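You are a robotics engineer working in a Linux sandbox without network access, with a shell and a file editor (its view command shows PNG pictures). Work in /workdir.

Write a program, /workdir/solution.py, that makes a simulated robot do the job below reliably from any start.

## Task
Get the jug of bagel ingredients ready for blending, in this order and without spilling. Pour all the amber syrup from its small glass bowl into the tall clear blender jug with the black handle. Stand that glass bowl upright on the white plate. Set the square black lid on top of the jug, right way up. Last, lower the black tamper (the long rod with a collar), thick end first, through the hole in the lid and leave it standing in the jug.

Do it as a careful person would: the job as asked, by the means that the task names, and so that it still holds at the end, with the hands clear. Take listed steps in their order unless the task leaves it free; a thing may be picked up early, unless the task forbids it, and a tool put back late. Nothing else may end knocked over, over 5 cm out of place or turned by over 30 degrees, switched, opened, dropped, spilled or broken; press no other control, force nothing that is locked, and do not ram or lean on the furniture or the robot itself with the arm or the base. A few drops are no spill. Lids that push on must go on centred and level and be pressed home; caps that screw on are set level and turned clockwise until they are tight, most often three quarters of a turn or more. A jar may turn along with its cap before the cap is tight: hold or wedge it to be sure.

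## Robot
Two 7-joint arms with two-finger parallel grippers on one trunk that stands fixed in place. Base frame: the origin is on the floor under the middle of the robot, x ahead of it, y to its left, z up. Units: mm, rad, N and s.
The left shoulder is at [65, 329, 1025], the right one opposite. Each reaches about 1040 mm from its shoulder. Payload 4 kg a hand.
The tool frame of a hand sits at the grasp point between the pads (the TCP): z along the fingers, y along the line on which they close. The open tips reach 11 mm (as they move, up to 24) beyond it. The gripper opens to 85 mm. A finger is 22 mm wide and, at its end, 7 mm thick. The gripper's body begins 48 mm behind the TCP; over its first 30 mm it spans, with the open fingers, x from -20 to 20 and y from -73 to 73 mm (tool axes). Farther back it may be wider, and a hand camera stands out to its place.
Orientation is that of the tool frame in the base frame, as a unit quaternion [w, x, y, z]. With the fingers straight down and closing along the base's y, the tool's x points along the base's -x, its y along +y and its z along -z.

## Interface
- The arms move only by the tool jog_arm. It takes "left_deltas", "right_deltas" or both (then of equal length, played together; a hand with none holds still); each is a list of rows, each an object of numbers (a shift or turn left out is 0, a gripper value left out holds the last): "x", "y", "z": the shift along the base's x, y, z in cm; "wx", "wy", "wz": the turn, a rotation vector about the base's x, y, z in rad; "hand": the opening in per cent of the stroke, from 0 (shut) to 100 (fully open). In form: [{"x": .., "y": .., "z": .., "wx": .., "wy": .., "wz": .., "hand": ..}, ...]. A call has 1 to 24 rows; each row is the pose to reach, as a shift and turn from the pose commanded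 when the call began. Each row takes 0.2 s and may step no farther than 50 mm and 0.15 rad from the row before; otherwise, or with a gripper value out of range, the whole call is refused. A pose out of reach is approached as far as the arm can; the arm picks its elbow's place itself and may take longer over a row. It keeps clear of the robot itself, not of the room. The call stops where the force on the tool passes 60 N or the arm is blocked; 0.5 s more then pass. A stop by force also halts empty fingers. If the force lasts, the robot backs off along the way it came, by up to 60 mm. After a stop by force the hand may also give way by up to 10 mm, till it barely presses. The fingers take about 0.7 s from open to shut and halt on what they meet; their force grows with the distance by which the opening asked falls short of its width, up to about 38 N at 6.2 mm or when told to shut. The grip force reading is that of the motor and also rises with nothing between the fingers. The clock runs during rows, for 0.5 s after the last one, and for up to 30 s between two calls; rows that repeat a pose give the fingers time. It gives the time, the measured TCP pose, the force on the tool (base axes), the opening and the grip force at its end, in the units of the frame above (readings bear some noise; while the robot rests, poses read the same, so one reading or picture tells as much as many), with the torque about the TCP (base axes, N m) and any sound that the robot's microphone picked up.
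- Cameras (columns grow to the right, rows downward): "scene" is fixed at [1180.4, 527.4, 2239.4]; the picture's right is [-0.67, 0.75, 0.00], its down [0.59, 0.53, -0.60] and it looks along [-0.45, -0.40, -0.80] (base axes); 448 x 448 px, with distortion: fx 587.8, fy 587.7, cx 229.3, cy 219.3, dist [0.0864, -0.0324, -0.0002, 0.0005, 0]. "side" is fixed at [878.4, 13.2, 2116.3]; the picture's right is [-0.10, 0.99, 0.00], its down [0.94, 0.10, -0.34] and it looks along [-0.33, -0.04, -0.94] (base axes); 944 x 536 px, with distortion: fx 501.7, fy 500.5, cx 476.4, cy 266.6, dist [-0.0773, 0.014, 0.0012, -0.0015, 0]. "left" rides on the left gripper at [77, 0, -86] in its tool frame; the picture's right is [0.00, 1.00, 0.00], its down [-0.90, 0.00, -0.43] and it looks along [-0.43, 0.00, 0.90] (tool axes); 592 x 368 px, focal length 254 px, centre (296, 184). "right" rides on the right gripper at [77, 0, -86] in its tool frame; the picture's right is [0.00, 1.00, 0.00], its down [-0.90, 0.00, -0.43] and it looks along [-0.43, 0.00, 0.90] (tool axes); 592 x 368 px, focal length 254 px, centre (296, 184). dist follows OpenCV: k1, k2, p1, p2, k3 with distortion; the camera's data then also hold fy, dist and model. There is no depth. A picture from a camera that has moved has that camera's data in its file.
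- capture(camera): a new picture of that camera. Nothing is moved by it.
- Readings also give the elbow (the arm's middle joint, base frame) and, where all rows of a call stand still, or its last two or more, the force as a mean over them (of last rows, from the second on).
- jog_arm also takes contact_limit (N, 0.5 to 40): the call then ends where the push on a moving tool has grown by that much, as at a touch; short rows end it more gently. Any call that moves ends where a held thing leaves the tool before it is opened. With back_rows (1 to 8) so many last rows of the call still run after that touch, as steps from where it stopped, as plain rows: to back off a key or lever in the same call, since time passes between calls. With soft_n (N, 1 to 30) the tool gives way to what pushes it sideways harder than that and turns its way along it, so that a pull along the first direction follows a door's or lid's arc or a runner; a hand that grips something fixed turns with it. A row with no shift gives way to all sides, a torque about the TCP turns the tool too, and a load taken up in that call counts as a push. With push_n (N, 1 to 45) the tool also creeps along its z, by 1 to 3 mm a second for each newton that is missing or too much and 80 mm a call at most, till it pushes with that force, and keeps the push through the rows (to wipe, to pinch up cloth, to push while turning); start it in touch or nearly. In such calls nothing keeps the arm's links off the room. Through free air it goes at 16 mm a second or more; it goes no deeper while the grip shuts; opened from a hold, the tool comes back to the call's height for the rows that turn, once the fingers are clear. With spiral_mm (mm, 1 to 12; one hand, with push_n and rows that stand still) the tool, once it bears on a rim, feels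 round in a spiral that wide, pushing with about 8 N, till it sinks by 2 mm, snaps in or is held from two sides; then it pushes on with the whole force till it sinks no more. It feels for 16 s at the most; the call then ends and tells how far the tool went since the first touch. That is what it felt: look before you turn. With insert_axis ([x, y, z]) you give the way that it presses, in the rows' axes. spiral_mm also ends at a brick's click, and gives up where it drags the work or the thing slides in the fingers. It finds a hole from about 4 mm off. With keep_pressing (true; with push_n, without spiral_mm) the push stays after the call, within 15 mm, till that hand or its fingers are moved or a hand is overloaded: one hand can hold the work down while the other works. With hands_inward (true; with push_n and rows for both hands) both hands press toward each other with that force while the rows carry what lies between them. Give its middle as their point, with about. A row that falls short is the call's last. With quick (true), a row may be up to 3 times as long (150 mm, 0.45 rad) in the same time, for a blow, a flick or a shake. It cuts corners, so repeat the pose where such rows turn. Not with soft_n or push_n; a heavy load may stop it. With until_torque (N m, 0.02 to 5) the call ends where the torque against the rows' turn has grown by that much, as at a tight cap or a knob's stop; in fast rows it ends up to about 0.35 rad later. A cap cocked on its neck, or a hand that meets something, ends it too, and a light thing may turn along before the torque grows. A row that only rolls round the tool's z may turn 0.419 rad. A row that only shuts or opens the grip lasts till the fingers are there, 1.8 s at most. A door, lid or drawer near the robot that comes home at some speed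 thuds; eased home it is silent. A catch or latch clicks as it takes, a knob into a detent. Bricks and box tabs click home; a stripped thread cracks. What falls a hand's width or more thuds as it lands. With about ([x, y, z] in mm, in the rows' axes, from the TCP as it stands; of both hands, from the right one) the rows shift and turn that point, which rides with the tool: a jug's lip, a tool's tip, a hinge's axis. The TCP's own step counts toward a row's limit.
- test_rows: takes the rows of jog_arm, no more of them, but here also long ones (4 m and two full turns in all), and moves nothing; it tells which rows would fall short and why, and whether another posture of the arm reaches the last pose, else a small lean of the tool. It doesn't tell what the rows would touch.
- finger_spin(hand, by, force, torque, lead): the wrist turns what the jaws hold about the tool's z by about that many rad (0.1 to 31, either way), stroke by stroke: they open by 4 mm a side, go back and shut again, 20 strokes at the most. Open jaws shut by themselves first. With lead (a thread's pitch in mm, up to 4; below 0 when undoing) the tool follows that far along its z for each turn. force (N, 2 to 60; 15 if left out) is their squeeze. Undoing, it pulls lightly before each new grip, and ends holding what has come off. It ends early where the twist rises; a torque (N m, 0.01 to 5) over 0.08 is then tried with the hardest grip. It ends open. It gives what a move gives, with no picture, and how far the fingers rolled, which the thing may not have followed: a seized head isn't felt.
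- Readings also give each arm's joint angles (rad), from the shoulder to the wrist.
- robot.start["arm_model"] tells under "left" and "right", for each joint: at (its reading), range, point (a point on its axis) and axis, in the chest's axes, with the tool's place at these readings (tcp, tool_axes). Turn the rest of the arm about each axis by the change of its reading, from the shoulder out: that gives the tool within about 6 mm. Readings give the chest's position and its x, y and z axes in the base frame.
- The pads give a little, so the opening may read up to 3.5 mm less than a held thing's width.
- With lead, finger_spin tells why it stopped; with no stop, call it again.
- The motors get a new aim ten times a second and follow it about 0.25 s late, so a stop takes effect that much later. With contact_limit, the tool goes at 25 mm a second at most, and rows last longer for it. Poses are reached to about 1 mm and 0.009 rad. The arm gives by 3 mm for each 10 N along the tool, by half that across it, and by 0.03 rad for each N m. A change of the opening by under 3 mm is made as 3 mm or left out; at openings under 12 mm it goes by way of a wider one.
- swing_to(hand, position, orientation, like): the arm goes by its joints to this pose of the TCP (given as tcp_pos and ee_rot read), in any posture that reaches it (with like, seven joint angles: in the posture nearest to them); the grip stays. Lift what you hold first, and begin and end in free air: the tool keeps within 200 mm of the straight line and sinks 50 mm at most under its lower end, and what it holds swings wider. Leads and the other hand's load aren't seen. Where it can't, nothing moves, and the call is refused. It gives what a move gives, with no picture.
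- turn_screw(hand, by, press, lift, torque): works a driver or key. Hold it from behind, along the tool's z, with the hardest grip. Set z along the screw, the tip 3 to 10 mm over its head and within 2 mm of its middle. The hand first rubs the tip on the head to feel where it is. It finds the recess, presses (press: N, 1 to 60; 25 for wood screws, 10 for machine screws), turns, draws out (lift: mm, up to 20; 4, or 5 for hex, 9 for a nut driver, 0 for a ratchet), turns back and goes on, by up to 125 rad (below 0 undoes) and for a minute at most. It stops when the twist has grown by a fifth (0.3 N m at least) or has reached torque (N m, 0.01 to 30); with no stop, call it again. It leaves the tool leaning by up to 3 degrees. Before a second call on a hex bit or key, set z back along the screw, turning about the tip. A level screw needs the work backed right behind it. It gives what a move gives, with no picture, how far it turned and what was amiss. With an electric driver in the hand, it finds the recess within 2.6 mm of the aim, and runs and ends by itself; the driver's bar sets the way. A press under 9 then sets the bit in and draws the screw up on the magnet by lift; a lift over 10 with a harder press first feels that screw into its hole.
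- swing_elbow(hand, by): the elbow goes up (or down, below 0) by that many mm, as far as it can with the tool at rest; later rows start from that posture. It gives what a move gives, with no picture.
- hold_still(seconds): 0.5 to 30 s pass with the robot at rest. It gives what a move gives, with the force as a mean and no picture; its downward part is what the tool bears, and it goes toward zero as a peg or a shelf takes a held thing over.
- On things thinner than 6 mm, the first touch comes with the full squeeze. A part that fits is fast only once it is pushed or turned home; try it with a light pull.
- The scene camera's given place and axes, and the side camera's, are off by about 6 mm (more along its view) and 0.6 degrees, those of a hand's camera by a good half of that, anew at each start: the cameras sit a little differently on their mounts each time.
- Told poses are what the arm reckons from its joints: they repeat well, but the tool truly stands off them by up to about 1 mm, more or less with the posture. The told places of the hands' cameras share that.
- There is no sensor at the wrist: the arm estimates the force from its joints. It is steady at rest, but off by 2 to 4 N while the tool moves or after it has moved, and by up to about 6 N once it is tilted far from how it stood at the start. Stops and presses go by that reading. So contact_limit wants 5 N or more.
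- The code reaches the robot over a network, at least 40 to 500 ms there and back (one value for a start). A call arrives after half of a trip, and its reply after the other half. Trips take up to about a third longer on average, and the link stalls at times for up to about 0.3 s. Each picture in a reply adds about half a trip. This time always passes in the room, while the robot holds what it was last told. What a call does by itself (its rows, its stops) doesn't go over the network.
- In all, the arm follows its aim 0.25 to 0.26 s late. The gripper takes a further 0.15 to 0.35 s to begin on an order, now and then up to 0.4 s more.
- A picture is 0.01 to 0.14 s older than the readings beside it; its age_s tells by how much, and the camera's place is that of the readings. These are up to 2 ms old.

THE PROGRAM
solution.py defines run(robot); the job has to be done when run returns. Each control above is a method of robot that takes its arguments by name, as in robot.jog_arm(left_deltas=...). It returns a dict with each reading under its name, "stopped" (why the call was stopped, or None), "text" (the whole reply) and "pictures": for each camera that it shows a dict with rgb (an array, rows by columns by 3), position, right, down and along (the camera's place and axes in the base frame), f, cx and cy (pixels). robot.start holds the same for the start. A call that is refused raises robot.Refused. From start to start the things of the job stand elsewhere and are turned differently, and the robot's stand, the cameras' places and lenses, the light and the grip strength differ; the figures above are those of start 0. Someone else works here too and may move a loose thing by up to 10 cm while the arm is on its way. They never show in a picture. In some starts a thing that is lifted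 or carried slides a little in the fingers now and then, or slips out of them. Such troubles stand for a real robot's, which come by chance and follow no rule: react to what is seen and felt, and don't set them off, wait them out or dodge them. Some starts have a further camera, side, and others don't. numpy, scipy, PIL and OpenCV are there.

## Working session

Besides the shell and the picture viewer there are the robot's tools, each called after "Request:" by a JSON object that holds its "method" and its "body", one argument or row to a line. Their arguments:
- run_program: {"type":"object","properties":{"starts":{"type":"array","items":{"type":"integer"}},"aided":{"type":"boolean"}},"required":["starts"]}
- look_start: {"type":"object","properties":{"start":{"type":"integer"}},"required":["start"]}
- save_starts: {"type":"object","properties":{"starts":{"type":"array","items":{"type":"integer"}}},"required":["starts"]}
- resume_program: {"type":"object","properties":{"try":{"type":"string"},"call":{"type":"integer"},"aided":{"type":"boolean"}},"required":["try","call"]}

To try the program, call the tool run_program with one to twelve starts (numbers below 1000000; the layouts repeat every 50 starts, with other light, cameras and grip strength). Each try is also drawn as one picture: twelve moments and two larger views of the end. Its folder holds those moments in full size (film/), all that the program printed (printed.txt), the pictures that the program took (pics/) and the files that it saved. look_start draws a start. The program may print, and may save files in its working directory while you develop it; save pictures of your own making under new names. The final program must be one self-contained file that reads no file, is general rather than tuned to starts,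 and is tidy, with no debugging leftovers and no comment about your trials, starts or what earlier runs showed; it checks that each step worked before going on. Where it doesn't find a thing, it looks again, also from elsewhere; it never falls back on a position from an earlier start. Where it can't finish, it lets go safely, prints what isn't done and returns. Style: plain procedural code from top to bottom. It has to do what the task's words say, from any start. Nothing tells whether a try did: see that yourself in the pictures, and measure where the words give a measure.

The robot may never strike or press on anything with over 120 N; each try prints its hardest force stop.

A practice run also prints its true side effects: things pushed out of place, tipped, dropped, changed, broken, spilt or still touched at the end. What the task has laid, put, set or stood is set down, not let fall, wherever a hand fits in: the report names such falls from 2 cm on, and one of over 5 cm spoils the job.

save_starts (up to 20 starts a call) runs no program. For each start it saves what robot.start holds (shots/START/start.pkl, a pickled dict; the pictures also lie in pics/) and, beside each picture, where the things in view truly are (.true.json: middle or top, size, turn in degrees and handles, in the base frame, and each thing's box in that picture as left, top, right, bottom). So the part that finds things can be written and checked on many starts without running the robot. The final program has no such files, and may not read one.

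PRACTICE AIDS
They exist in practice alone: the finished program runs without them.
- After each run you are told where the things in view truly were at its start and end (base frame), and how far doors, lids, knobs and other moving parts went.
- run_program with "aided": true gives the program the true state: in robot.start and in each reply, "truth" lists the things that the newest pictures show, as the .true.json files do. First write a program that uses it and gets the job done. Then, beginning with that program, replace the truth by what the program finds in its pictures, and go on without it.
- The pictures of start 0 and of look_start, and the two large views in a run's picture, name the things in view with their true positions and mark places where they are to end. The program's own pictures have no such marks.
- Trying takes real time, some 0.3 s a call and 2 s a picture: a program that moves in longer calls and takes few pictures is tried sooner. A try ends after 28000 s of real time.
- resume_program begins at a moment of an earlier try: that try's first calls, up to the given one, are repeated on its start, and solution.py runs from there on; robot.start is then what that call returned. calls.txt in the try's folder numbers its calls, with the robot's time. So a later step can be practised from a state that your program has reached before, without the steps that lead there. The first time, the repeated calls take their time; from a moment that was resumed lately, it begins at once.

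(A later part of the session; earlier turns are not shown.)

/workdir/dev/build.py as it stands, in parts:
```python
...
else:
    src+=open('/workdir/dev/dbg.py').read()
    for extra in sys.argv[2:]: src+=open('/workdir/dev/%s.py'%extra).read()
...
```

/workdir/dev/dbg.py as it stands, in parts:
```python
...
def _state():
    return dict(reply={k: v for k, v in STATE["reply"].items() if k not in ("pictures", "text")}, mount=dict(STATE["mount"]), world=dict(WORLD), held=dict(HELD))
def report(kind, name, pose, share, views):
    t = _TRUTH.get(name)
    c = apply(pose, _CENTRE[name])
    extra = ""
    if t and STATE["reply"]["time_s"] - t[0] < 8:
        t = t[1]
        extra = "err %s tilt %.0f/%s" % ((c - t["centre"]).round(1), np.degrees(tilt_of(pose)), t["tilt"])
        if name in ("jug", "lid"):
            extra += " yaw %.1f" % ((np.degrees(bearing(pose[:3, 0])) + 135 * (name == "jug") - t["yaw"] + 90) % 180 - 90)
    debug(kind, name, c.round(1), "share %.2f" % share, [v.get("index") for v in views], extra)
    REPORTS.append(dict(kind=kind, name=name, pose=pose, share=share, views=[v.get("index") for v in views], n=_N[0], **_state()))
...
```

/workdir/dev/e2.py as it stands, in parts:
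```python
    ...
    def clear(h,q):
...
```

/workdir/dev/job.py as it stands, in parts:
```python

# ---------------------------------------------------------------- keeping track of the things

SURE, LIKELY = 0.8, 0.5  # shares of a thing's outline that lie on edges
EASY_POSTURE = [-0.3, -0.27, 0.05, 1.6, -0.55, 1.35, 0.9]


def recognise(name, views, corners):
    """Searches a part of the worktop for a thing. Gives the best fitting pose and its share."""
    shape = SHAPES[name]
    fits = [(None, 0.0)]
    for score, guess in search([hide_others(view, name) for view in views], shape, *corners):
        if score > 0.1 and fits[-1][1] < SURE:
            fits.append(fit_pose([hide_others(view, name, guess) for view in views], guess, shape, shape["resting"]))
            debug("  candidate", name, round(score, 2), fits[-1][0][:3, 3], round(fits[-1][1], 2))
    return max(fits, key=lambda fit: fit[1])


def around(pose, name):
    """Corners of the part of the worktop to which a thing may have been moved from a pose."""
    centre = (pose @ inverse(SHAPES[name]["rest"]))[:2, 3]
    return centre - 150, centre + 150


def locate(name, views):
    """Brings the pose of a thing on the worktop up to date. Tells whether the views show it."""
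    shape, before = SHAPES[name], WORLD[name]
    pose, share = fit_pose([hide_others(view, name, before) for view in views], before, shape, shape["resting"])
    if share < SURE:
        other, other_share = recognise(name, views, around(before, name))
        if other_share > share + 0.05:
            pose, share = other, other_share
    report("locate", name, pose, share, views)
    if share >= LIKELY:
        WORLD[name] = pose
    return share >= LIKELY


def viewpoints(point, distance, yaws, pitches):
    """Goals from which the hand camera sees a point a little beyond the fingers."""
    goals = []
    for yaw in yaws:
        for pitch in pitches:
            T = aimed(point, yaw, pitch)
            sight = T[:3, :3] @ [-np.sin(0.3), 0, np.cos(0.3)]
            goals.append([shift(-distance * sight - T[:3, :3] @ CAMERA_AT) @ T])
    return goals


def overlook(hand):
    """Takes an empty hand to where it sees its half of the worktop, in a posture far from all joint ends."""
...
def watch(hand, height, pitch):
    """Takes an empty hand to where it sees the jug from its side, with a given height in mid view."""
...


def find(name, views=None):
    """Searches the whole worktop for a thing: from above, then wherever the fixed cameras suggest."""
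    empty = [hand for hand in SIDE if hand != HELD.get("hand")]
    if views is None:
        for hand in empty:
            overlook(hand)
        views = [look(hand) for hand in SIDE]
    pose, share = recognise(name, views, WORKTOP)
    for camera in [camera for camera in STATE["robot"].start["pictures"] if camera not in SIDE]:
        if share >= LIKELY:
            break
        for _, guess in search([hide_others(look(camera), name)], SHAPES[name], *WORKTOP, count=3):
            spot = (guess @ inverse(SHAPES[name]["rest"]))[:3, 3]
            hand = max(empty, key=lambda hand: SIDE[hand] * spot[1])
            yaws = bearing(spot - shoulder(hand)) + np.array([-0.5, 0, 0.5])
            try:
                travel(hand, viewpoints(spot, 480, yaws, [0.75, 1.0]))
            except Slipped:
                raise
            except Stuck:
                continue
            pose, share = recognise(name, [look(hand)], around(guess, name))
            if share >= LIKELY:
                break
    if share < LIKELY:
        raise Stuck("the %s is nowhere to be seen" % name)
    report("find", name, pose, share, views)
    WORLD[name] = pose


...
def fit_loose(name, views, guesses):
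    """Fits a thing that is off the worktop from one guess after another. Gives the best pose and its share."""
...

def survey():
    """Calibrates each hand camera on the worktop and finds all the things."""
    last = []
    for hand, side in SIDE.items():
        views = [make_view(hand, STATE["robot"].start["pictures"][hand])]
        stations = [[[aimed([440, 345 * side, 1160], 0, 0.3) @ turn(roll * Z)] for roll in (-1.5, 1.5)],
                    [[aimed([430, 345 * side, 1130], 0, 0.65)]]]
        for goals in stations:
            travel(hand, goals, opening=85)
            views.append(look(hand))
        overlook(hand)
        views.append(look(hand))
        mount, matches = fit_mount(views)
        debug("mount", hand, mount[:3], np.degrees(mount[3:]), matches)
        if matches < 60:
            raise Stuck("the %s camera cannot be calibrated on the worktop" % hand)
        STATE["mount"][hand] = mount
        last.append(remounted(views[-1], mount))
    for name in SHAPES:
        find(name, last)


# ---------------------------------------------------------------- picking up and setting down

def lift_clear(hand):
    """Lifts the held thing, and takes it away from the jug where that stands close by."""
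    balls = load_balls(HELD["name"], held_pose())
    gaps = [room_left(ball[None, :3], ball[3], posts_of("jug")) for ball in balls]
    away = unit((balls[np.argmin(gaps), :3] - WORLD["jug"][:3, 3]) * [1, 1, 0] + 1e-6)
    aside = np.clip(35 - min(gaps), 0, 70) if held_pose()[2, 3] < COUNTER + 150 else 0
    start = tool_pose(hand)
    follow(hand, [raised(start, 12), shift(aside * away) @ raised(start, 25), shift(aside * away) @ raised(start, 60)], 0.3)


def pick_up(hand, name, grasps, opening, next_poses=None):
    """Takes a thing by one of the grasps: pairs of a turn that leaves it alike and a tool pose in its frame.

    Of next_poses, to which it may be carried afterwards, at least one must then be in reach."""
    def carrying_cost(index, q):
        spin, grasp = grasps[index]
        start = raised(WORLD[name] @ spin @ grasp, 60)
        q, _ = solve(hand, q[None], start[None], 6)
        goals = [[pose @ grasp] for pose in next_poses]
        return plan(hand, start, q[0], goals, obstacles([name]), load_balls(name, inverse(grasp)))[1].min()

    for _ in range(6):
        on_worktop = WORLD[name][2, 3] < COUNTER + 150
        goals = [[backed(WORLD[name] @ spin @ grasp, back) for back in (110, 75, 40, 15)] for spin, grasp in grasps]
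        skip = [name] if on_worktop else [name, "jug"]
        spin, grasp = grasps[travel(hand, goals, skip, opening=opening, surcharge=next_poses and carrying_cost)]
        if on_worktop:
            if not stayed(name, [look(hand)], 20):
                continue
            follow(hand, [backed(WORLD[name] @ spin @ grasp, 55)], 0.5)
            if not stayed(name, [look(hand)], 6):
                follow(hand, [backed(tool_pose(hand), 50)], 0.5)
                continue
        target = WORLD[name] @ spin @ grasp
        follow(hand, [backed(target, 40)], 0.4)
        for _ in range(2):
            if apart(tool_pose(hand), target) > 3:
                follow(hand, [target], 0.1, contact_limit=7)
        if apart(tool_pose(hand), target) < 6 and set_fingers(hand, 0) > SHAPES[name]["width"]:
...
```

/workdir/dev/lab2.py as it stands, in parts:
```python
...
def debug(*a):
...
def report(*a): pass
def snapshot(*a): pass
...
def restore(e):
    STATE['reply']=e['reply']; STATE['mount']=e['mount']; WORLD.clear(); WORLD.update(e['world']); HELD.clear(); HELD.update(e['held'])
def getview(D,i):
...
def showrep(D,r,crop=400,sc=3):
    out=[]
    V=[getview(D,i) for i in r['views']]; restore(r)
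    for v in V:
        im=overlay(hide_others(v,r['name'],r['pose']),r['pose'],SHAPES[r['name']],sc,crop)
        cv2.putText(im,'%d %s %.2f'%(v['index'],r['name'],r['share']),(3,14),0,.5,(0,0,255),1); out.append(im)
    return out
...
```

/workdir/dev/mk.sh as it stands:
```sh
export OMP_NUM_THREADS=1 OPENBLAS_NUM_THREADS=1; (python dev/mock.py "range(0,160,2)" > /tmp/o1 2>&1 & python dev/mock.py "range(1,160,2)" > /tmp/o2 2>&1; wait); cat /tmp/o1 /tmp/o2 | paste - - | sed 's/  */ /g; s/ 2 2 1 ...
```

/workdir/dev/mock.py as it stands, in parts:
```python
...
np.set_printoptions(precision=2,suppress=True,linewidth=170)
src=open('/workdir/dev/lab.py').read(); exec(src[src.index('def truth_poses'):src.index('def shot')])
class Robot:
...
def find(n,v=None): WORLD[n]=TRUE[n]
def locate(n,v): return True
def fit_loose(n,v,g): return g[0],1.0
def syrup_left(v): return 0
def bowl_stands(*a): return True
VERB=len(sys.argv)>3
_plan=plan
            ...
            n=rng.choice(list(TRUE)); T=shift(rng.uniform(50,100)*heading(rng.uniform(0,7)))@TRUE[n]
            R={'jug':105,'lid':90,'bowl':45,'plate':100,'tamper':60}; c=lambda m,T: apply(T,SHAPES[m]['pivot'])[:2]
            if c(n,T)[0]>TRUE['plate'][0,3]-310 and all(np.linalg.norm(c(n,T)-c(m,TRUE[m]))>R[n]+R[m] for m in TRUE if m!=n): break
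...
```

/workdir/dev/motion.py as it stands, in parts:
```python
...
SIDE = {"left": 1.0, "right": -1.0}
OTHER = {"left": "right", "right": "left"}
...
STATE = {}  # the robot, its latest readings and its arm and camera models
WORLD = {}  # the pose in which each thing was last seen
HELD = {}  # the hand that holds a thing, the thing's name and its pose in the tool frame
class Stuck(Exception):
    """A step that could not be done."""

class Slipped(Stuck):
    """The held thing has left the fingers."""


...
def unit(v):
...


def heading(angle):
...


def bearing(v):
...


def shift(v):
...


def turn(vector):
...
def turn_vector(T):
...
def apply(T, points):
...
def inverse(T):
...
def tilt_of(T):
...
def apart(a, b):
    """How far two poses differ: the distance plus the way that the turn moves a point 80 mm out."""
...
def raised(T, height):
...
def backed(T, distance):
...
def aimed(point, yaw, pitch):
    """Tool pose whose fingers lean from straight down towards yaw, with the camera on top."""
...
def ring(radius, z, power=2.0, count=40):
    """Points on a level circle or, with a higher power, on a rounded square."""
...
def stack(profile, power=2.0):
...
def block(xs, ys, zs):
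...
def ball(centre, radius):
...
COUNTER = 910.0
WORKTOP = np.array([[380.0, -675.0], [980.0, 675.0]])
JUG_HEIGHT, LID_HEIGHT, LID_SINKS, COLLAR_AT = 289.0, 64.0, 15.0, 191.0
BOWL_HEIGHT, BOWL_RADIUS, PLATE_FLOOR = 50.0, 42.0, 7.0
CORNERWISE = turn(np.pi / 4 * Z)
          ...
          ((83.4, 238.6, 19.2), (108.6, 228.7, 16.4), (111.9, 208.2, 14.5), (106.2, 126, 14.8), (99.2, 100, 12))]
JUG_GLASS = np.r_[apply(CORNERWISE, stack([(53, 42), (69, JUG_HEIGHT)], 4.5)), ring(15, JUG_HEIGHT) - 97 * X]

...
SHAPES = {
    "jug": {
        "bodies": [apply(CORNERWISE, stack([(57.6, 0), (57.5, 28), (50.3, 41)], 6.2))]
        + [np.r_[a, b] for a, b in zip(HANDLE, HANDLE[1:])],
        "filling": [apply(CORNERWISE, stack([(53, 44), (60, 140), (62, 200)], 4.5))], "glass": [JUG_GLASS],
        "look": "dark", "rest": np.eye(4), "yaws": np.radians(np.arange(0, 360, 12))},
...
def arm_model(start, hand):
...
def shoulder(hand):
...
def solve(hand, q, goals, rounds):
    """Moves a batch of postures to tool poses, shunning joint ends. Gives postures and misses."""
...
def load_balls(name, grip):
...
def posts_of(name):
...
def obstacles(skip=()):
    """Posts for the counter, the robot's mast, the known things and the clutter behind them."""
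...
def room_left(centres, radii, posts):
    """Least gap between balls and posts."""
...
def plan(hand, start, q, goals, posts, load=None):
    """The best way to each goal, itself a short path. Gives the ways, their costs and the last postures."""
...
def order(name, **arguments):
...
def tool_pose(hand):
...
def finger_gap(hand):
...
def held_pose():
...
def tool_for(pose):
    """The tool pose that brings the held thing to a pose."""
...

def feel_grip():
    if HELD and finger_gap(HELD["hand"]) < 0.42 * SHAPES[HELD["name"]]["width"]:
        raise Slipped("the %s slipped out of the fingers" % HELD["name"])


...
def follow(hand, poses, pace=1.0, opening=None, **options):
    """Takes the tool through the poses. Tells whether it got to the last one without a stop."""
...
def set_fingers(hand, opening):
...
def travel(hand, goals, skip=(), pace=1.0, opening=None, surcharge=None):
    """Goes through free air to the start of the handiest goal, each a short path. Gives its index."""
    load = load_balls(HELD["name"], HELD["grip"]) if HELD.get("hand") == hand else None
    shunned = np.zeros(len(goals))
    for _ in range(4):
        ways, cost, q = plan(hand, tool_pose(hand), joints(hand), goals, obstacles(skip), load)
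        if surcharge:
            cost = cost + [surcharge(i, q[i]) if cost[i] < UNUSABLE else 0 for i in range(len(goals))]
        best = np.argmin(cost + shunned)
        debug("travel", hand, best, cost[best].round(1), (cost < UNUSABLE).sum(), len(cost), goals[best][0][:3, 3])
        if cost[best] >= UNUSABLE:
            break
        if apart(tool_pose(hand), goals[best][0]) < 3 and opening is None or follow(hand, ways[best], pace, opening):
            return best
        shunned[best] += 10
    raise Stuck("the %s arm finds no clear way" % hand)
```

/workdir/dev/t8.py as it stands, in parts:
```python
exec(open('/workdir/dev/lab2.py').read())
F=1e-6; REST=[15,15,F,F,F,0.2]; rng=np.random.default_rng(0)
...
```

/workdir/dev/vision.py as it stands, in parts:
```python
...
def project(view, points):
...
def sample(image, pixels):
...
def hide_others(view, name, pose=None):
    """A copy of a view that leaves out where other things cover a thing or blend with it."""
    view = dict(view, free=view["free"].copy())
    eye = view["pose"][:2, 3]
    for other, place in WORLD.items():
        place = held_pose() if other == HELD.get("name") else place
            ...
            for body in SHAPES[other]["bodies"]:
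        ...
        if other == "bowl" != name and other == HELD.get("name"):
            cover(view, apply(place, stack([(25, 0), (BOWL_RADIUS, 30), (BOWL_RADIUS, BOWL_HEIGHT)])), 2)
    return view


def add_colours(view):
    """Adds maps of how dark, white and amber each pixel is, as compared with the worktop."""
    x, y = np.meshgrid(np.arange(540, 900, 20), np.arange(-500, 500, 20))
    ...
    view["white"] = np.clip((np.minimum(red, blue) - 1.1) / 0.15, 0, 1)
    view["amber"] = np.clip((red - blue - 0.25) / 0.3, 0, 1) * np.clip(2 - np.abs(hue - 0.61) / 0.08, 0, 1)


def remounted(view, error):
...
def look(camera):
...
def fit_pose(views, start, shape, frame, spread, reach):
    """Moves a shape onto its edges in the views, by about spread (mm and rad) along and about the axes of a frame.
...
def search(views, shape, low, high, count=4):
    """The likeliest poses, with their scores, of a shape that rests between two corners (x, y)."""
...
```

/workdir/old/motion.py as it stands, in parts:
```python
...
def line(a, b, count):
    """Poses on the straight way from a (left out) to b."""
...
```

View /workdir/v/a.png

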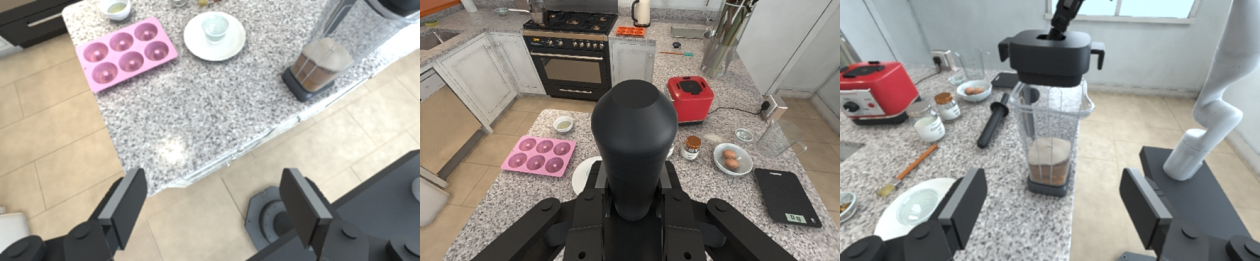

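```bash
cd /workdir; python - <<'EOF'
s=open('dev/job.py').read()
a=s.index('def viewpoints'); b=s.index('def find(')
keep_views=s[a:b]
a=s.index('def survey'); b=s.index('# ---------------------------------------------------------------- picking up')
keep_survey=s[a:b]
new='''

# ---------------------------------------------------------------- keeping track of the things

SURE, GOOD, LIKELY = 0.85, 0.65, 0.5  # shares of a thing's outline that lie on edges
RESTING = [15, 15, 1e-6, 1e-6, 1e-6, 0.2]  # how a fit may move a thing that stands on something,
GRIPPED = [5, 1, 5, 0.025, 0.15, 0.025]  # one that can slide between the pads
SETTLED = [4, 4, 4, 0.05, 0.05, 0.05]  # and one that was let go
EASY_POSTURE = [-0.3, -0.27, 0.05, 1.6, -0.55, 1.35, 0.9]


def on_jug(name):
    return name in WORLD and WORLD[name][2, 3] > COUNTER + 70


def footing(name, pose):
    """The point under the middle of a thing that rests in a pose."""
    return (pose @ inverse(SHAPES[name]["rest"]))[:3, 3]


def around(name, pose):
    """Corners of the part of the worktop to which a thing may have been moved from a pose."""
    return footing(name, pose)[:2] - 150, footing(name, pose)[:2] + 150


def shape_of(name):
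    """A thing's shape as it shows now: the lid gives in the grip and sinks into the jug, the bowl runs empty."""
    shape = SHAPES[name]
    if name == "lid" == HELD.get("name"):
        squeeze = np.diag([1, min(finger_gap(HELD["hand"]) / shape["width"], 1), 1, 1])
        return dict(shape, bodies=[apply(inverse(HELD["grip"]) @ squeeze @ HELD["grip"], b) for b in shape["bodies"]])
    if name == "lid" and on_jug(name):
        return dict(shape, sunk=24)
    if name == "bowl" and STATE["poured"]:
        return dict(shape, bodies=[BOWL_GLASS], look="greenish")
    return shape


def best_fit(name, views, guesses, frame, spread):
    """Fits a thing from the first guess and, unless that fits well, from the others. Gives its pose and share."""
    views = [hide_others(view, name, guesses[0]) for view in views]
    pose, share = fit_pose(views, guesses[0], shape_of(name), frame, spread, 4)
    for guess in guesses:
        if share < SURE:
            other, other_share = fit_pose(views, guess, shape_of(name), frame, spread, 12)
            pose, share = (other, other_share) if other_share > share + 0.08 else (pose, share)
    report("fit", name, pose, share, views)
    return pose, share


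def fit_resting(name, views, guess):
    return best_fit(name, views, [guess], shift(footing(name, guess)), RESTING)


def recognise(name, views, corners):
    """Searches a part of the worktop for a thing. Gives the best fitting pose and its share."""
    fits = [(None, 0.0)]
    for score, guess in search([hide_others(view, name) for view in views], shape_of(name), *corners):
        if score > 0.1 and fits[-1][1] < GOOD:
            debug("  candidate", name, score)
            fits.append(fit_resting(name, views, guess))
    return max(fits, key=lambda fit: fit[1])


def note(name, pose):
    """Records where a thing stands. What is on the jug goes along with it."""
    for rider in [rider for rider in WORLD if name == "jug" and on_jug(rider)]:
        WORLD[rider] = pose @ inverse(WORLD["jug"]) @ WORLD[rider]
    WORLD[name] = pose


'''+keep_views+'''def look_closer(name, camera, hands):
    """Takes a hand's camera to the spots where a fixed camera suggests a thing. Gives its pose and share."""
    for _, guess in search([hide_others(look(camera), name)], shape_of(name), *WORKTOP, count=3):
        spot = footing(name, guess)
        hand = max(hands, key=lambda hand: SIDE[hand] * spot[1])
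        try:
            travel(hand, viewpoints(spot, 480, bearing(spot - shoulder(hand)) + np.array([-0.5, 0, 0.5]), [0.75, 1]))
        except NoWay:
            continue
        pose, share = recognise(name, [look(hand)], around(name, guess))
        if share >= LIKELY:
            return pose, share
    return None, 0.0


def find(name, views=None):
    """Searches for a thing from above, first near its last place, then wherever the fixed cameras suggest."""
    empty = [hand for hand in SIDE if hand != HELD.get("hand")]
    if views is None:
        for hand in empty:
            overlook(hand)
        views = [look(hand) for hand in SIDE]
    if on_jug(name):
        WORLD[name] = shift([*WORLD[name][:2, 3], COUNTER]) @ SHAPES[name]["rest"]
    pose, share = recognise(name, views, around(name, WORLD[name])) if name in WORLD else (None, 0.0)
    if share < LIKELY:
        pose, share = recognise(name, views, WORKTOP)
    for camera in STATE["robot"].start["pictures"]:
        if share < LIKELY and camera not in SIDE:
            pose, share = look_closer(name, camera, empty)
    if share < LIKELY:
        raise Stuck("the %s is nowhere to be seen" % name)
    debug("found", name, footing(name, pose), share)
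    note(name, pose)


def stayed(name, views, tolerance):
    """Looks for a thing on the worktop till it is found. Tells whether it is still where it was taken to be."""
    before = WORLD[name]
    pose, share = fit_resting(name, views, before)
    if share < GOOD:
        other, other_share = recognise(name, views, around(name, before))
        pose, share = (other, other_share) if other_share > share + 0.15 else (pose, share)
    if share < LIKELY:
        find(name)
        return False
    note(name, pose)
    return apart(before, pose) <= tolerance


def see_grip(views):
    """Measures how the held thing sits in the fingers. Tells whether the views show it."""
    tool = tool_pose(HELD["hand"])
    slides = [turn(angle * Y) for angle in (0, 0.2, -0.2, 0.4, -0.4)] + [shift(14 * v) for v in (X, -X, Z)]
    pose, share = best_fit(HELD["name"], views, [tool @ slide @ HELD["grip"] for slide in slides], tool, GRIPPED)
    if share >= LIKELY:
        HELD["grip"] = inverse(tool) @ pose
    return share >= LIKELY


def see_settled(name):
    """Looks with both hand cameras at a thing that was let go on the jug. Tells whether it is there."""
    guesses = [raised(WORLD[name], height) for height in (0, 12, -12)]
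    frame = WORLD[name] @ shift(SHAPES[name]["balls"][:, :3].mean(axis=0))
    views = [look(hand) for hand in SIDE]
    pose, share = best_fit(name, views, guesses, frame, SETTLED)
    if share >= LIKELY:
        WORLD[name] = pose
    return share >= LIKELY


'''+keep_survey+'''# ---------------------------------------------------------------- picking up and setting down

def hand_for(name):
    if HELD.get("name") == name:
        return HELD["hand"]
    return "left" if footing(name, WORLD[name])[1] > 0 else "right"


def lift_clear(hand):
    """Lifts the held thing, and takes it away from the jug where that stands close by."""
    balls = load_balls(HELD["name"], held_pose())
    gaps = [room_left(ball[None, :3], ball[3], posts_of("jug")) for ball in balls]
    away = unit((balls[np.argmin(gaps), :3] - WORLD["jug"][:3, 3]) * [1, 1, 0] + 1e-6)
    aside = shift(away * (0 if on_jug(HELD["name"]) else np.clip(35 - min(gaps), 0, 70)))
    start = tool_pose(hand)
    follow(hand, [raised(start, 12), aside @ raised(start, 25), aside @ raised(start, 60)], 0.3)


def pick_up(hand, name, grasps, opening, next_poses=None):
    """Takes a thing by one of the grasps: pairs of a turn that leaves it alike and a tool pose in its frame.

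    Of next_poses, to which it may be carried afterwards, at least one must then be in reach."""
    def carrying_cost(index, q):
        spin, grasp = grasps[index]
        start = raised(WORLD[name] @ spin @ grasp, 60)
        q, _ = solve(hand, q[None], start[None], 6)
        goals = [[pose @ grasp] for pose in next_poses]
        return plan(hand, start, q[0], goals, obstacles([name]), load_balls(name, inverse(grasp)))[1].min()

    for _ in range(6):
        goals = [[backed(WORLD[name] @ spin @ grasp, back) for back in (110, 75, 40, 15)] for spin, grasp in grasps]
        skip = [name, "jug"] if on_jug(name) else [name]
        spin, grasp = grasps[travel(hand, goals, skip, opening=opening, surcharge=next_poses and carrying_cost)]
        if not on_jug(name):
            if not stayed(name, [look(hand)], 20):
                continue
            follow(hand, [backed(WORLD[name] @ spin @ grasp, 55)], 0.5)
            if not stayed(name, [look(hand)], 6):
                follow(hand, [backed(tool_pose(hand), 50)], 0.5)
                continue
        target = WORLD[name] @ spin @ grasp
        follow(hand, [backed(target, 40)], 0.4)
        for _ in range(2):
            if apart(tool_pose(hand), target) > 3:
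                follow(hand, [target], 0.1, contact_limit=7)
        if apart(tool_pose(hand), target) < 6 and is_gripped(name, set_fingers(hand, 0)):
            HELD.update(hand=hand, name=name, grip=inverse(tool_pose(hand)) @ WORLD[name] @ spin)
            debug("gripped", name, finger_gap(hand), STATE["reply"][hand + "_finger_force"])
            lift_clear(hand)
            see_grip([look(hand)])
            return
        set_fingers(hand, opening)
        follow(hand, [backed(target, 100)], 0.4)
    raise Stuck("the %s cannot be gripped" % name)


def line_up(hand, places, place_stayed, far, near):
    """Brings the held thing over one of the places, first far and then near above it, measuring both afresh
    until they are in line. Gives that place, or None where it has to be tried again."""
    if not place_stayed([look(OTHER[hand])], 40):
        return None
    k = travel(hand, [[tool_for(raised(place, far))] for place in places()], pace=0.6)
    for _ in range(5):
        views = [look(camera) for camera in SIDE]
        if not see_grip(views) or not place_stayed(views, 20):
            break
        place = places()[k]
        level = held_pose()[2, 3] - place[2, 3]
        debug("off", (inverse(place) @ held_pose())[:3, 3], np.degrees(turn_vector(inverse(place) @ held_pose())))
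        if level < near + 8 and apart(held_pose(), raised(place, level)) < 3.5:
            return place
        follow(hand, [tool_for(raised(place, max(level, near + 8))), tool_for(raised(place, near))], 0.25)
    follow(hand, [raised(tool_pose(hand), 25)], 0.3)
    return None


def lower(hand, place, slack):
    """Lowers the held thing onto a place till it goes no deeper. Tells whether it is then within slack above it."""
    above = held_pose()[2, 3] - place[2, 3]
    follow(hand, [tool_for(raised(place, above))], 0.2)
    for _ in range(4):
        follow(hand, [raised(tool_pose(hand), -above - 8)], 0.11 if above > 50 else 0.05, contact_limit=6)
        before, above = above, held_pose()[2, 3] - place[2, 3]
        debug("lowered", above, STATE["reply"][hand + "_force"])
        if above < 2 or before - above < 2:
            break
    return above < slack


def release(hand, opening, back=90):
    """Opens the fingers and draws them away from the thing."""
    WORLD[HELD["name"]] = held_pose()
    HELD.clear()
    set_fingers(hand, opening)
    follow(hand, [backed(tool_pose(hand), back)], 0.4)


# ---------------------------------------------------------------- the bowl

BOWL_OPENING = 32
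# Tilts of the bowl in degrees, each with the place of its lip: beside and above the middle of the jug's mouth.
POUR = [(8, 36, 72), (22, 18, 66), (40, -2, 56), (60, -8, 44), (80, -8, 36), (100, -8, 34), (118, -8, 38)]


def hold_bowl():
    """Pinches the bowl's wall, with the pads leaning as it does. Gives the hand."""
    hand = hand_for("bowl")
    if not HELD:
        wall = shift([0, -39.5 * SIDE[hand], 47])
        grasp = wall @ turn(0.11 * SIDE[hand] * X) @ aimed([-5, 0, 5], 0, 0.75)
        WORLD["bowl"] = shift(WORLD["bowl"][:3, 3])
        pick_up(hand, "bowl", [(turn(yaw * SIDE[hand] * Z), grasp) for yaw in np.arange(-1.8, 1.0, 0.3)], BOWL_OPENING)
    return hand


def pouring_path(hand, yaw):
    """Tool poses that tip the held bowl about its lip, over the middle of the jug."""
    side = SIDE[hand]
    mouth = shift(apply(WORLD["jug"], JUG_HEIGHT * Z)) @ turn(yaw * Z)
    return [tool_for(mouth @ shift([0, side * beside, above]) @ turn(-side * np.radians(tilt) * X)
                     @ shift([0, -side * BOWL_RADIUS, -BOWL_HEIGHT])) for tilt, beside, above in POUR]


def syrup_left(view):
    """The share of the held bowl's bottom that looks amber."""
    pixels = project(view, apply(held_pose(), np.concatenate([ring(radius, 6) for radius in (4, 9, 14, 19)])))
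    return sample(view["amber"], pixels)[sample(view["free"], pixels) > 0].sum() / len(pixels)


def over_plate(hand):
    """Brings the held bowl level over the plate. Gives its pose to be, in the plate's frame, and a view."""
    for _ in range(4):
        towards = bearing(WORLD["plate"][:3, 3] - shoulder(hand))
        spots = [0 * X] + [-26 * heading(towards + angle) for angle in (0, 1.6, -1.6)]
        stands = [shift(spot + PLATE_FLOOR * Z) @ turn(yaw * Z) for spot in spots
                  for yaw in towards + np.arange(-0.9, 1.3, 0.3)]
        WORLD["plate"] = shift(WORLD["plate"][:3, 3])
        goals = [[tool_for(raised(WORLD["plate"] @ stand, height)) for height in (100, 60, 25)] for stand in stands]
        stand = stands[travel(hand, goals, ["plate"], 0.6, surcharge=lambda index, q: 8 * stands[index][:2, 3].any())]
        view = look(hand)
        see_grip([view])
        if stayed("plate", [view], 30):
            return stand, view
    raise Stuck("the plate does not stay in place")


def pour_syrup():
    watch(OTHER[hand_for("bowl")], 210, 1.3)
    hand = hold_bowl()
    for _ in range(6):
        watch(OTHER[hand], 210, 1.3)
        if not stayed("jug", [look(OTHER[hand])], 40):
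            continue
        yaws = bearing(WORLD["jug"][:3, 3] - shoulder(hand)) + np.arange(-0.75, 0.8, 0.15)
        yaw = yaws[travel(hand, [pouring_path(hand, yaw) for yaw in yaws], pace=0.5)]
        see_grip([look(hand)])
        if not stayed("jug", [look(OTHER[hand])], 25):
            continue
        path = pouring_path(hand, yaw)
        follow(hand, path[:2], 0.3)
        if not stayed("jug", [look(OTHER[hand])], 12):
            follow(hand, path[:1], 0.3)
            continue
        follow(hand, path[2:], 0.3)
        STATE["poured"] = True
        order("hold_still", seconds=25)
        feel_grip()
        snapshot(hand)
        reached = np.argmin([apart(tool_pose(hand), T) for T in path])
        follow(hand, path[reached::-1], 0.5)
        left = syrup_left(over_plate(hand)[1])
        debug("syrup left", left)
        if left < 0.15:
            return
    raise Stuck("the bowl could not be emptied into the jug")


def bowl_stands(hand):
    """Looks for the bowl that was let go. Tells whether it stands upright on the plate."""
    for _ in range(2):
        pose, share = fit_resting("bowl", [look(hand)], shift([*WORLD["bowl"][:2, 3], COUNTER + PLATE_FLOOR]))
        if share >= LIKELY:
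            WORLD["bowl"] = pose
            return np.linalg.norm(pose[:2, 3] - WORLD["plate"][:2, 3]) < 45
        follow(hand, [raised(tool_pose(hand), 40)], 0.4)
    find("bowl")
    return np.linalg.norm(WORLD["bowl"][:2, 3] - WORLD["plate"][:2, 3]) < 45


def stand_bowl():
    for _ in range(5):
        hand = hold_bowl()
        stand, _ = over_plate(hand)
        follow(hand, [tool_for(raised(WORLD["plate"] @ stand, 35))], 0.4)
        view = look(hand)
        see_grip([view])
        if not stayed("plate", [view], 15):
            continue
        stand = shift(WORLD["plate"][:3, 3]) @ stand
        follow(hand, [tool_for(raised(stand, 14))], 0.2)
        if not lower(hand, stand, 8):
            follow(hand, [raised(tool_pose(hand), 60)], 0.4)
            continue
        release(hand, BOWL_OPENING)
        if bowl_stands(hand):
            return
    raise Stuck("the bowl does not come to rest on the plate")


# ---------------------------------------------------------------- the lid

LID_OPENING = 60


def lid_seats():
    return [WORLD["jug"] @ shift((JUG_HEIGHT - LID_SINKS) * Z) @ CORNERWISE @ turn(k * np.pi / 2 * Z) for k in range(4)]


def lid_is_seated():
    """Tells whether the lid sits in the jug's rim. Where it is not on the jug, it is searched for."""
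    if not see_settled("lid"):
        find("lid")
        return False
    offset = min((inverse(seat) @ WORLD["lid"] for seat in lid_seats()), key=lambda T: apart(T, np.eye(4)))
    debug("lid seat", offset[:3, 3], np.degrees(turn_vector(offset)))
    return np.linalg.norm(offset[:2, 3]) < 9 and offset[2, 3] < 4 and tilt_of(offset) < 0.11


def seat_lid(hand):
    """Lowers the held lid into the jug's rim. Where it catches, it is tried again a little aside."""
    asides = [0 * X, 2.5 * X, -2.5 * X, 2.5 * Y, -2.5 * Y]
    for _ in range(10):
        watch(OTHER[hand], 250, 1.3)
        seat = line_up(hand, lid_seats, lambda views, tolerance: stayed("jug", views, tolerance), 42, 22)
        if seat is not None:
            if lower(hand, shift(asides[0]) @ seat, 6):
                return
            asides.append(asides.pop(0))
            follow(hand, [raised(tool_pose(hand), 25)], 0.3)
    raise Stuck("the lid does not go into the rim")


def fit_lid():
    grasps = [(turn(half * Z), aimed([4.5 - 10 * pitch, 43 * side, LID_HEIGHT - 18 + 25 * pitch], 0, pitch))
              for half in (0, np.pi) for side in (1, -1) for pitch in (0.45, 0.6, 0.75)]
    hand = hand_for("lid")
    for tries in range(4):
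        if on_jug("lid") and lid_is_seated():
            return
        if tries < 3:
            hand = hand if on_jug("lid") else hand_for("lid")
            watch(OTHER[hand], 250, 1.3)
            pick_up(hand, "lid", grasps, LID_OPENING, [raised(seat, 42) for seat in lid_seats()])
            seat_lid(hand)
            release(hand, LID_OPENING)
    raise Stuck("the lid does not sit in the rim")


# ---------------------------------------------------------------- the tamper

TAMPER_OPENING = 62


def lid_hole():
    """The middle of the lid's hole, level with its top."""
    return apply(WORLD["lid"], 40 * Z) + (LID_HEIGHT - 40) * Z


def lid_stayed(views, tolerance):
    """Tells whether the lid on the jug is where it was. Where it isn't seen there, the jug is searched for."""
    before = WORLD["lid"]
    pose, share = fit_resting("lid", views, before)
    if share < LIKELY:
        find("jug")
        return False
    note("jug", pose @ inverse(before) @ WORLD["jug"])
    return apart(before, pose) <= tolerance


def tamper_is_in():
    """Tells whether the tamper stands in the lid's hole. Where it is not on the jug, it is searched for."""
    if not see_settled("tamper"):
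        find("tamper")
        return False
    offset = apply(WORLD["tamper"], COLLAR_AT * Z) - lid_hole()
    debug("tamper seat", offset, np.degrees(tilt_of(WORLD["tamper"])))
    return np.linalg.norm(offset) < 14 and tilt_of(WORLD["tamper"]) < 0.2


def hold_tamper(hand):
    """Takes the tamper by its handle and turns it upright, thick end down, away from the jug."""
    grasp = aimed(224 * Z, 0, np.pi / 2 - 0.4)
    spins = [turn(angle * Z) for angle in np.arange(0, 2 * np.pi, 0.2)]
    pick_up(hand, "tamper", [(spin, grasp) for spin in spins if (WORLD["tamper"] @ spin @ grasp)[2, 2] < -0.72],
            TAMPER_OPENING)
    follow(hand, [raised(tool_pose(hand), 40)], 0.4)
    spots = block((480, 560, 640), SIDE[hand] * np.array([300, 400]), (COUNTER + 130, COUNTER + 250))
    travel(hand, [[tool_for(shift(spot) @ turn(yaw * Z))] for spot in spots for yaw in (-0.5, 0, 0.5)], pace=0.5)
    see_grip([look(hand)])


def feed_tamper(hand):
    """Lowers the held tamper through the lid's hole till its collar rests on the lid."""
    def stands():
        yaws = bearing(lid_hole() - shoulder(hand)) + np.arange(-0.6, 0.7, 0.3)
        return [shift(lid_hole()) @ turn(yaw * Z) for yaw in yaws]

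    for _ in range(6):
        watch(OTHER[hand], 340, 1.5)
        stand = line_up(hand, stands, lid_stayed, 40, 12)
        if stand is not None:
            if lower(hand, raised(stand, -COLLAR_AT), 10):
                return
            follow(hand, [raised(tool_pose(hand), stand[2, 3] + 40 - held_pose()[2, 3])], 0.3)
    raise Stuck("the tamper does not go through the lid")


def insert_tamper():
    for tries in range(3):
        if on_jug("tamper") and tamper_is_in():
            return
        if tries < 2 and not on_jug("tamper"):
            hand = hand_for("tamper")
            watch(OTHER[hand], 340, 1.5)
            hold_tamper(hand)
            feed_tamper(hand)
            release(hand, TAMPER_OPENING + 8, 100)
    raise Stuck("the tamper does not stand in the jug")


# ---------------------------------------------------------------- the job

def recover():
    """Finds out where a thing has gone that slipped out of the fingers."""
    hand, name, pose = HELD["hand"], HELD["name"], held_pose()
    HELD.clear()
    set_fingers(hand, 60)
    follow(hand, [backed(tool_pose(hand), 60)], 0.4)
    if name != "bowl" and np.linalg.norm(pose[:2, 3] - WORLD["jug"][:2, 3]) < 40:
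        fallen = pose[2, 3] - (lid_seats()[0][2, 3] if name == "lid" else lid_hole()[2] - COLLAR_AT)
        WORLD[name] = raised(pose, -fallen)
    else:
        middle = apply(pose, SHAPES[name]["balls"][:, :3].mean(axis=0))
        WORLD[name] = shift([*(middle - footing(name, WORLD[name]))[:2], 0]) @ WORLD[name]
        find(name)


def let_go():
    """Sets a held thing back where it was picked up."""
    if HELD:
        hand, name = HELD["hand"], HELD["name"]
        places = [WORLD[name] @ turn(angle * Z) for angle in np.arange(0, 6.2, np.pi if name == "lid" else np.pi / 8)]
        place = places[travel(hand, [[tool_for(raised(place, 50))] for place in places], pace=0.5)]
        see_grip([look(hand)])
        if lower(hand, place, 15):
            release(hand, SHAPES[name]["width"] + 24)


def clear_hands():
    for hand in SIDE:
        overlook(hand)


def run(robot):
    STATE.update(robot=robot, reply=robot.start, mount={}, poured=False,
                 arm={hand: arm_model(robot.start, hand) for hand in SIDE})
    WORLD.clear()
    HELD.clear()
    steps = [(survey, "finding the things"), (pour_syrup, "pouring the syrup"),
             (stand_bowl, "standing the bowl on the plate"), (fit_lid, "setting the lid on the jug"),
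             (insert_tamper, "lowering the tamper through the lid"), (clear_hands, "drawing the hands well back")]
    slips = 0
    try:
        while steps:
            try:
                debug("==", steps[0][1])
                steps[0][0]()
                steps.pop(0)
            except Slipped as slip:
                debug("SLIP", slip, held_pose()[:3, 3])
                slips += 1
                if slips > 6:
                    HELD.clear()
                    raise
                recover()
        print("Done.")
    except (Stuck, robot.Refused) as trouble:
        print("Not done: %s (%s)." % (", ".join(words for _, words in steps), trouble))
        try:
            let_go()
        except (Stuck, robot.Refused) as trouble:
            print("The thing in hand could not be set down (%s)." % trouble)
'''
open('dev/job.py','w').write(new)

s=open('dev/motion.py').read()
s=s.replace('''class Slipped(Stuck):''','''class NoWay(Stuck):
    """An arm has no clear way to its goals."""


class Slipped(Stuck):''')
s=s.replace('raise Stuck("the %s arm finds no clear way"','raise NoWay("the %s arm finds no clear way"')
s=s.replace('''def feel_grip():
    if HELD and finger_gap(HELD["hand"]) < 0.42 * SHAPES[HELD["name"]]["width"]:''','''def is_gripped(name, gap):
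    return gap > 0.42 * SHAPES[name]["width"]


def feel_grip():
    if HELD and not is_gripped(HELD["name"], finger_gap(HELD["hand"])):''')
s=s.replace('''JUG_GLASS = ''','''BOWL_GLASS = stack([(25, 0), (BOWL_RADIUS, 30), (BOWL_RADIUS, BOWL_HEIGHT)])
JUG_GLASS = ''')
open('dev/motion.py','w').write(s)

s=open('dev/vision.py').read()
s=s.replace('stack([(25, 0), (BOWL_RADIUS, 30), (BOWL_RADIUS, BOWL_HEIGHT)])','BOWL_GLASS')
s=s.replace('''np.abs(hue - 0.61) / 0.08, 0, 1)
''','''np.abs(hue - 0.61) / 0.08, 0, 1)
    view["greenish"] = np.clip(cv2.blur((green - red) / np.maximum(grey, 0.5), (5, 5)) / 0.04 - 0.4, 0, 1)
''').replace('how dark, white and amber each','how dark, white, amber and greenish each')
open('dev/vision.py','w').write(s)

s=open('dev/mock.py').read()
s=s.replace("def locate(n,v): return True\ndef fit_loose(n,v,g): return g[0],1.0\n","def best_fit(n,v,g,*a): return g[0],1.0\n").replace("def bowl_stands(*a): return True\n","")
s=s.replace("src=open('/workdir/dev/lab.py').read()","src=open('/workdir/old/lab_v2.py').read()")
s=s.replace("c=lambda m,T: apply(T,SHAPES[m]['pivot'])[:2]","c=lambda m,T: apply(T,[0,0,205*(m=='tamper')])[:2]")
open('dev/mock.py','w').write(s)
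s=open('dev/lab2.py').read()
s=s.replace("STATE['reply']=e['reply'];","STATE['poured']=e.get('poured',False); STATE['reply']=e['reply'];").replace("r['pose'],SHAPES[r['name']]","r['pose'],shape_of(r['name'])")
open('dev/lab2.py','w').write(s)
s=open('dev/dbg.py').read()
s=s.replace('mount=dict(STATE["mount"]),','mount=dict(STATE["mount"]), poured=STATE.get("poured"),')
s=s.replace('''debug(kind, name, c.round(1), "share %.2f" % share,''','''debug(name, c.round(0), "%.2f" % share,''').replace('''"err %s tilt %.0f/%s"''','''"e%s t%.0f/%s"''').replace('" yaw %.1f"','" y%.1f"')
open('dev/dbg.py','w').write(s)
EOF
python dev/mock.py "range(0,3)"; bash dev/mk.sh
```

```text
0 Done.
   4s sim 120 margin 0.23@8:j6 2 2 1 2 2 1 3 2 9 5 3 1 11 9 0 3 2 2 2 1
1 Done.
   4s sim 122 margin 0.19@8:j6 2 2 1 2 2 1 3 2 9 5 3 2 12 7 0 3 2 2 2 2
2 Done.
   5s sim 119 margin 0.34@1:j6 2 2 1 2 2 1 3 2 9 5 3 1 8 6 0 3 2 2 2 1
38 Done.	 5s sim 123 margin 0.04@10:j1 3 2 9 7 3 1 11 6 0 4 6 2 3 2
39 Done.	 5s sim 122 margin 0.04@8:j6 2 2 10 7 3 1 19 15 0 5 2 3 2 1
(tamper)151 Done.	 4s sim 121 margin 0.00@10:j4 3 2 10 6 3 1 8 6 0 3 -1 3 2 3 1
/tmp/o1:80
/tmp/o2:80
```

```bash
cd /workdir; ls; ls dev; wc -l dev/motion.py dev/vision.py dev/job.py; cat dev/build.py
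```

```text
dev
mont.py
old
pics
runs
shots
show.py
solution.py
start0
tab.py
v
aid.py
base.py
build.py
cal.py
d.sh
dbg.py
e1.py
e2.py
fitjug.py
fitshape.py
job.py
kin.py
lab.py
lab2.py
mk.sh
mock.py
motion.py
rep.py
shapes.py
t1.py
t10.py
t11.py
t2.py
t3.py
t4.py
t5.py
t6.py
t7.py
t8.py
t9.py
ts.py
vision.py
x1.py
x2.py
x3.py
  424 dev/motion.py
  324 dev/vision.py
  589 dev/job.py
 1337 total
import sys,re
src="".join(open('/workdir/dev/%s.py'%f).read() for f in ('motion','vision','job'))
if sys.argv[1]=='final':
    src="".join(l for l in src.splitlines(True) if not re.match(r'\s*(debug|report|snapshot)\(',l))
    for i,l in enumerate(src.splitlines()):
        if len(l)>120: print('long',i+1,len(l))
else:
    src+=open('/workdir/dev/dbg.py').read()
    for extra in sys.argv[2:]: src+=open('/workdir/dev/%s.py'%extra).read()
compile(src,'solution.py','exec')
open('/workdir/solution.py','w').write(src); print(len(src.splitlines()),'lines')
```

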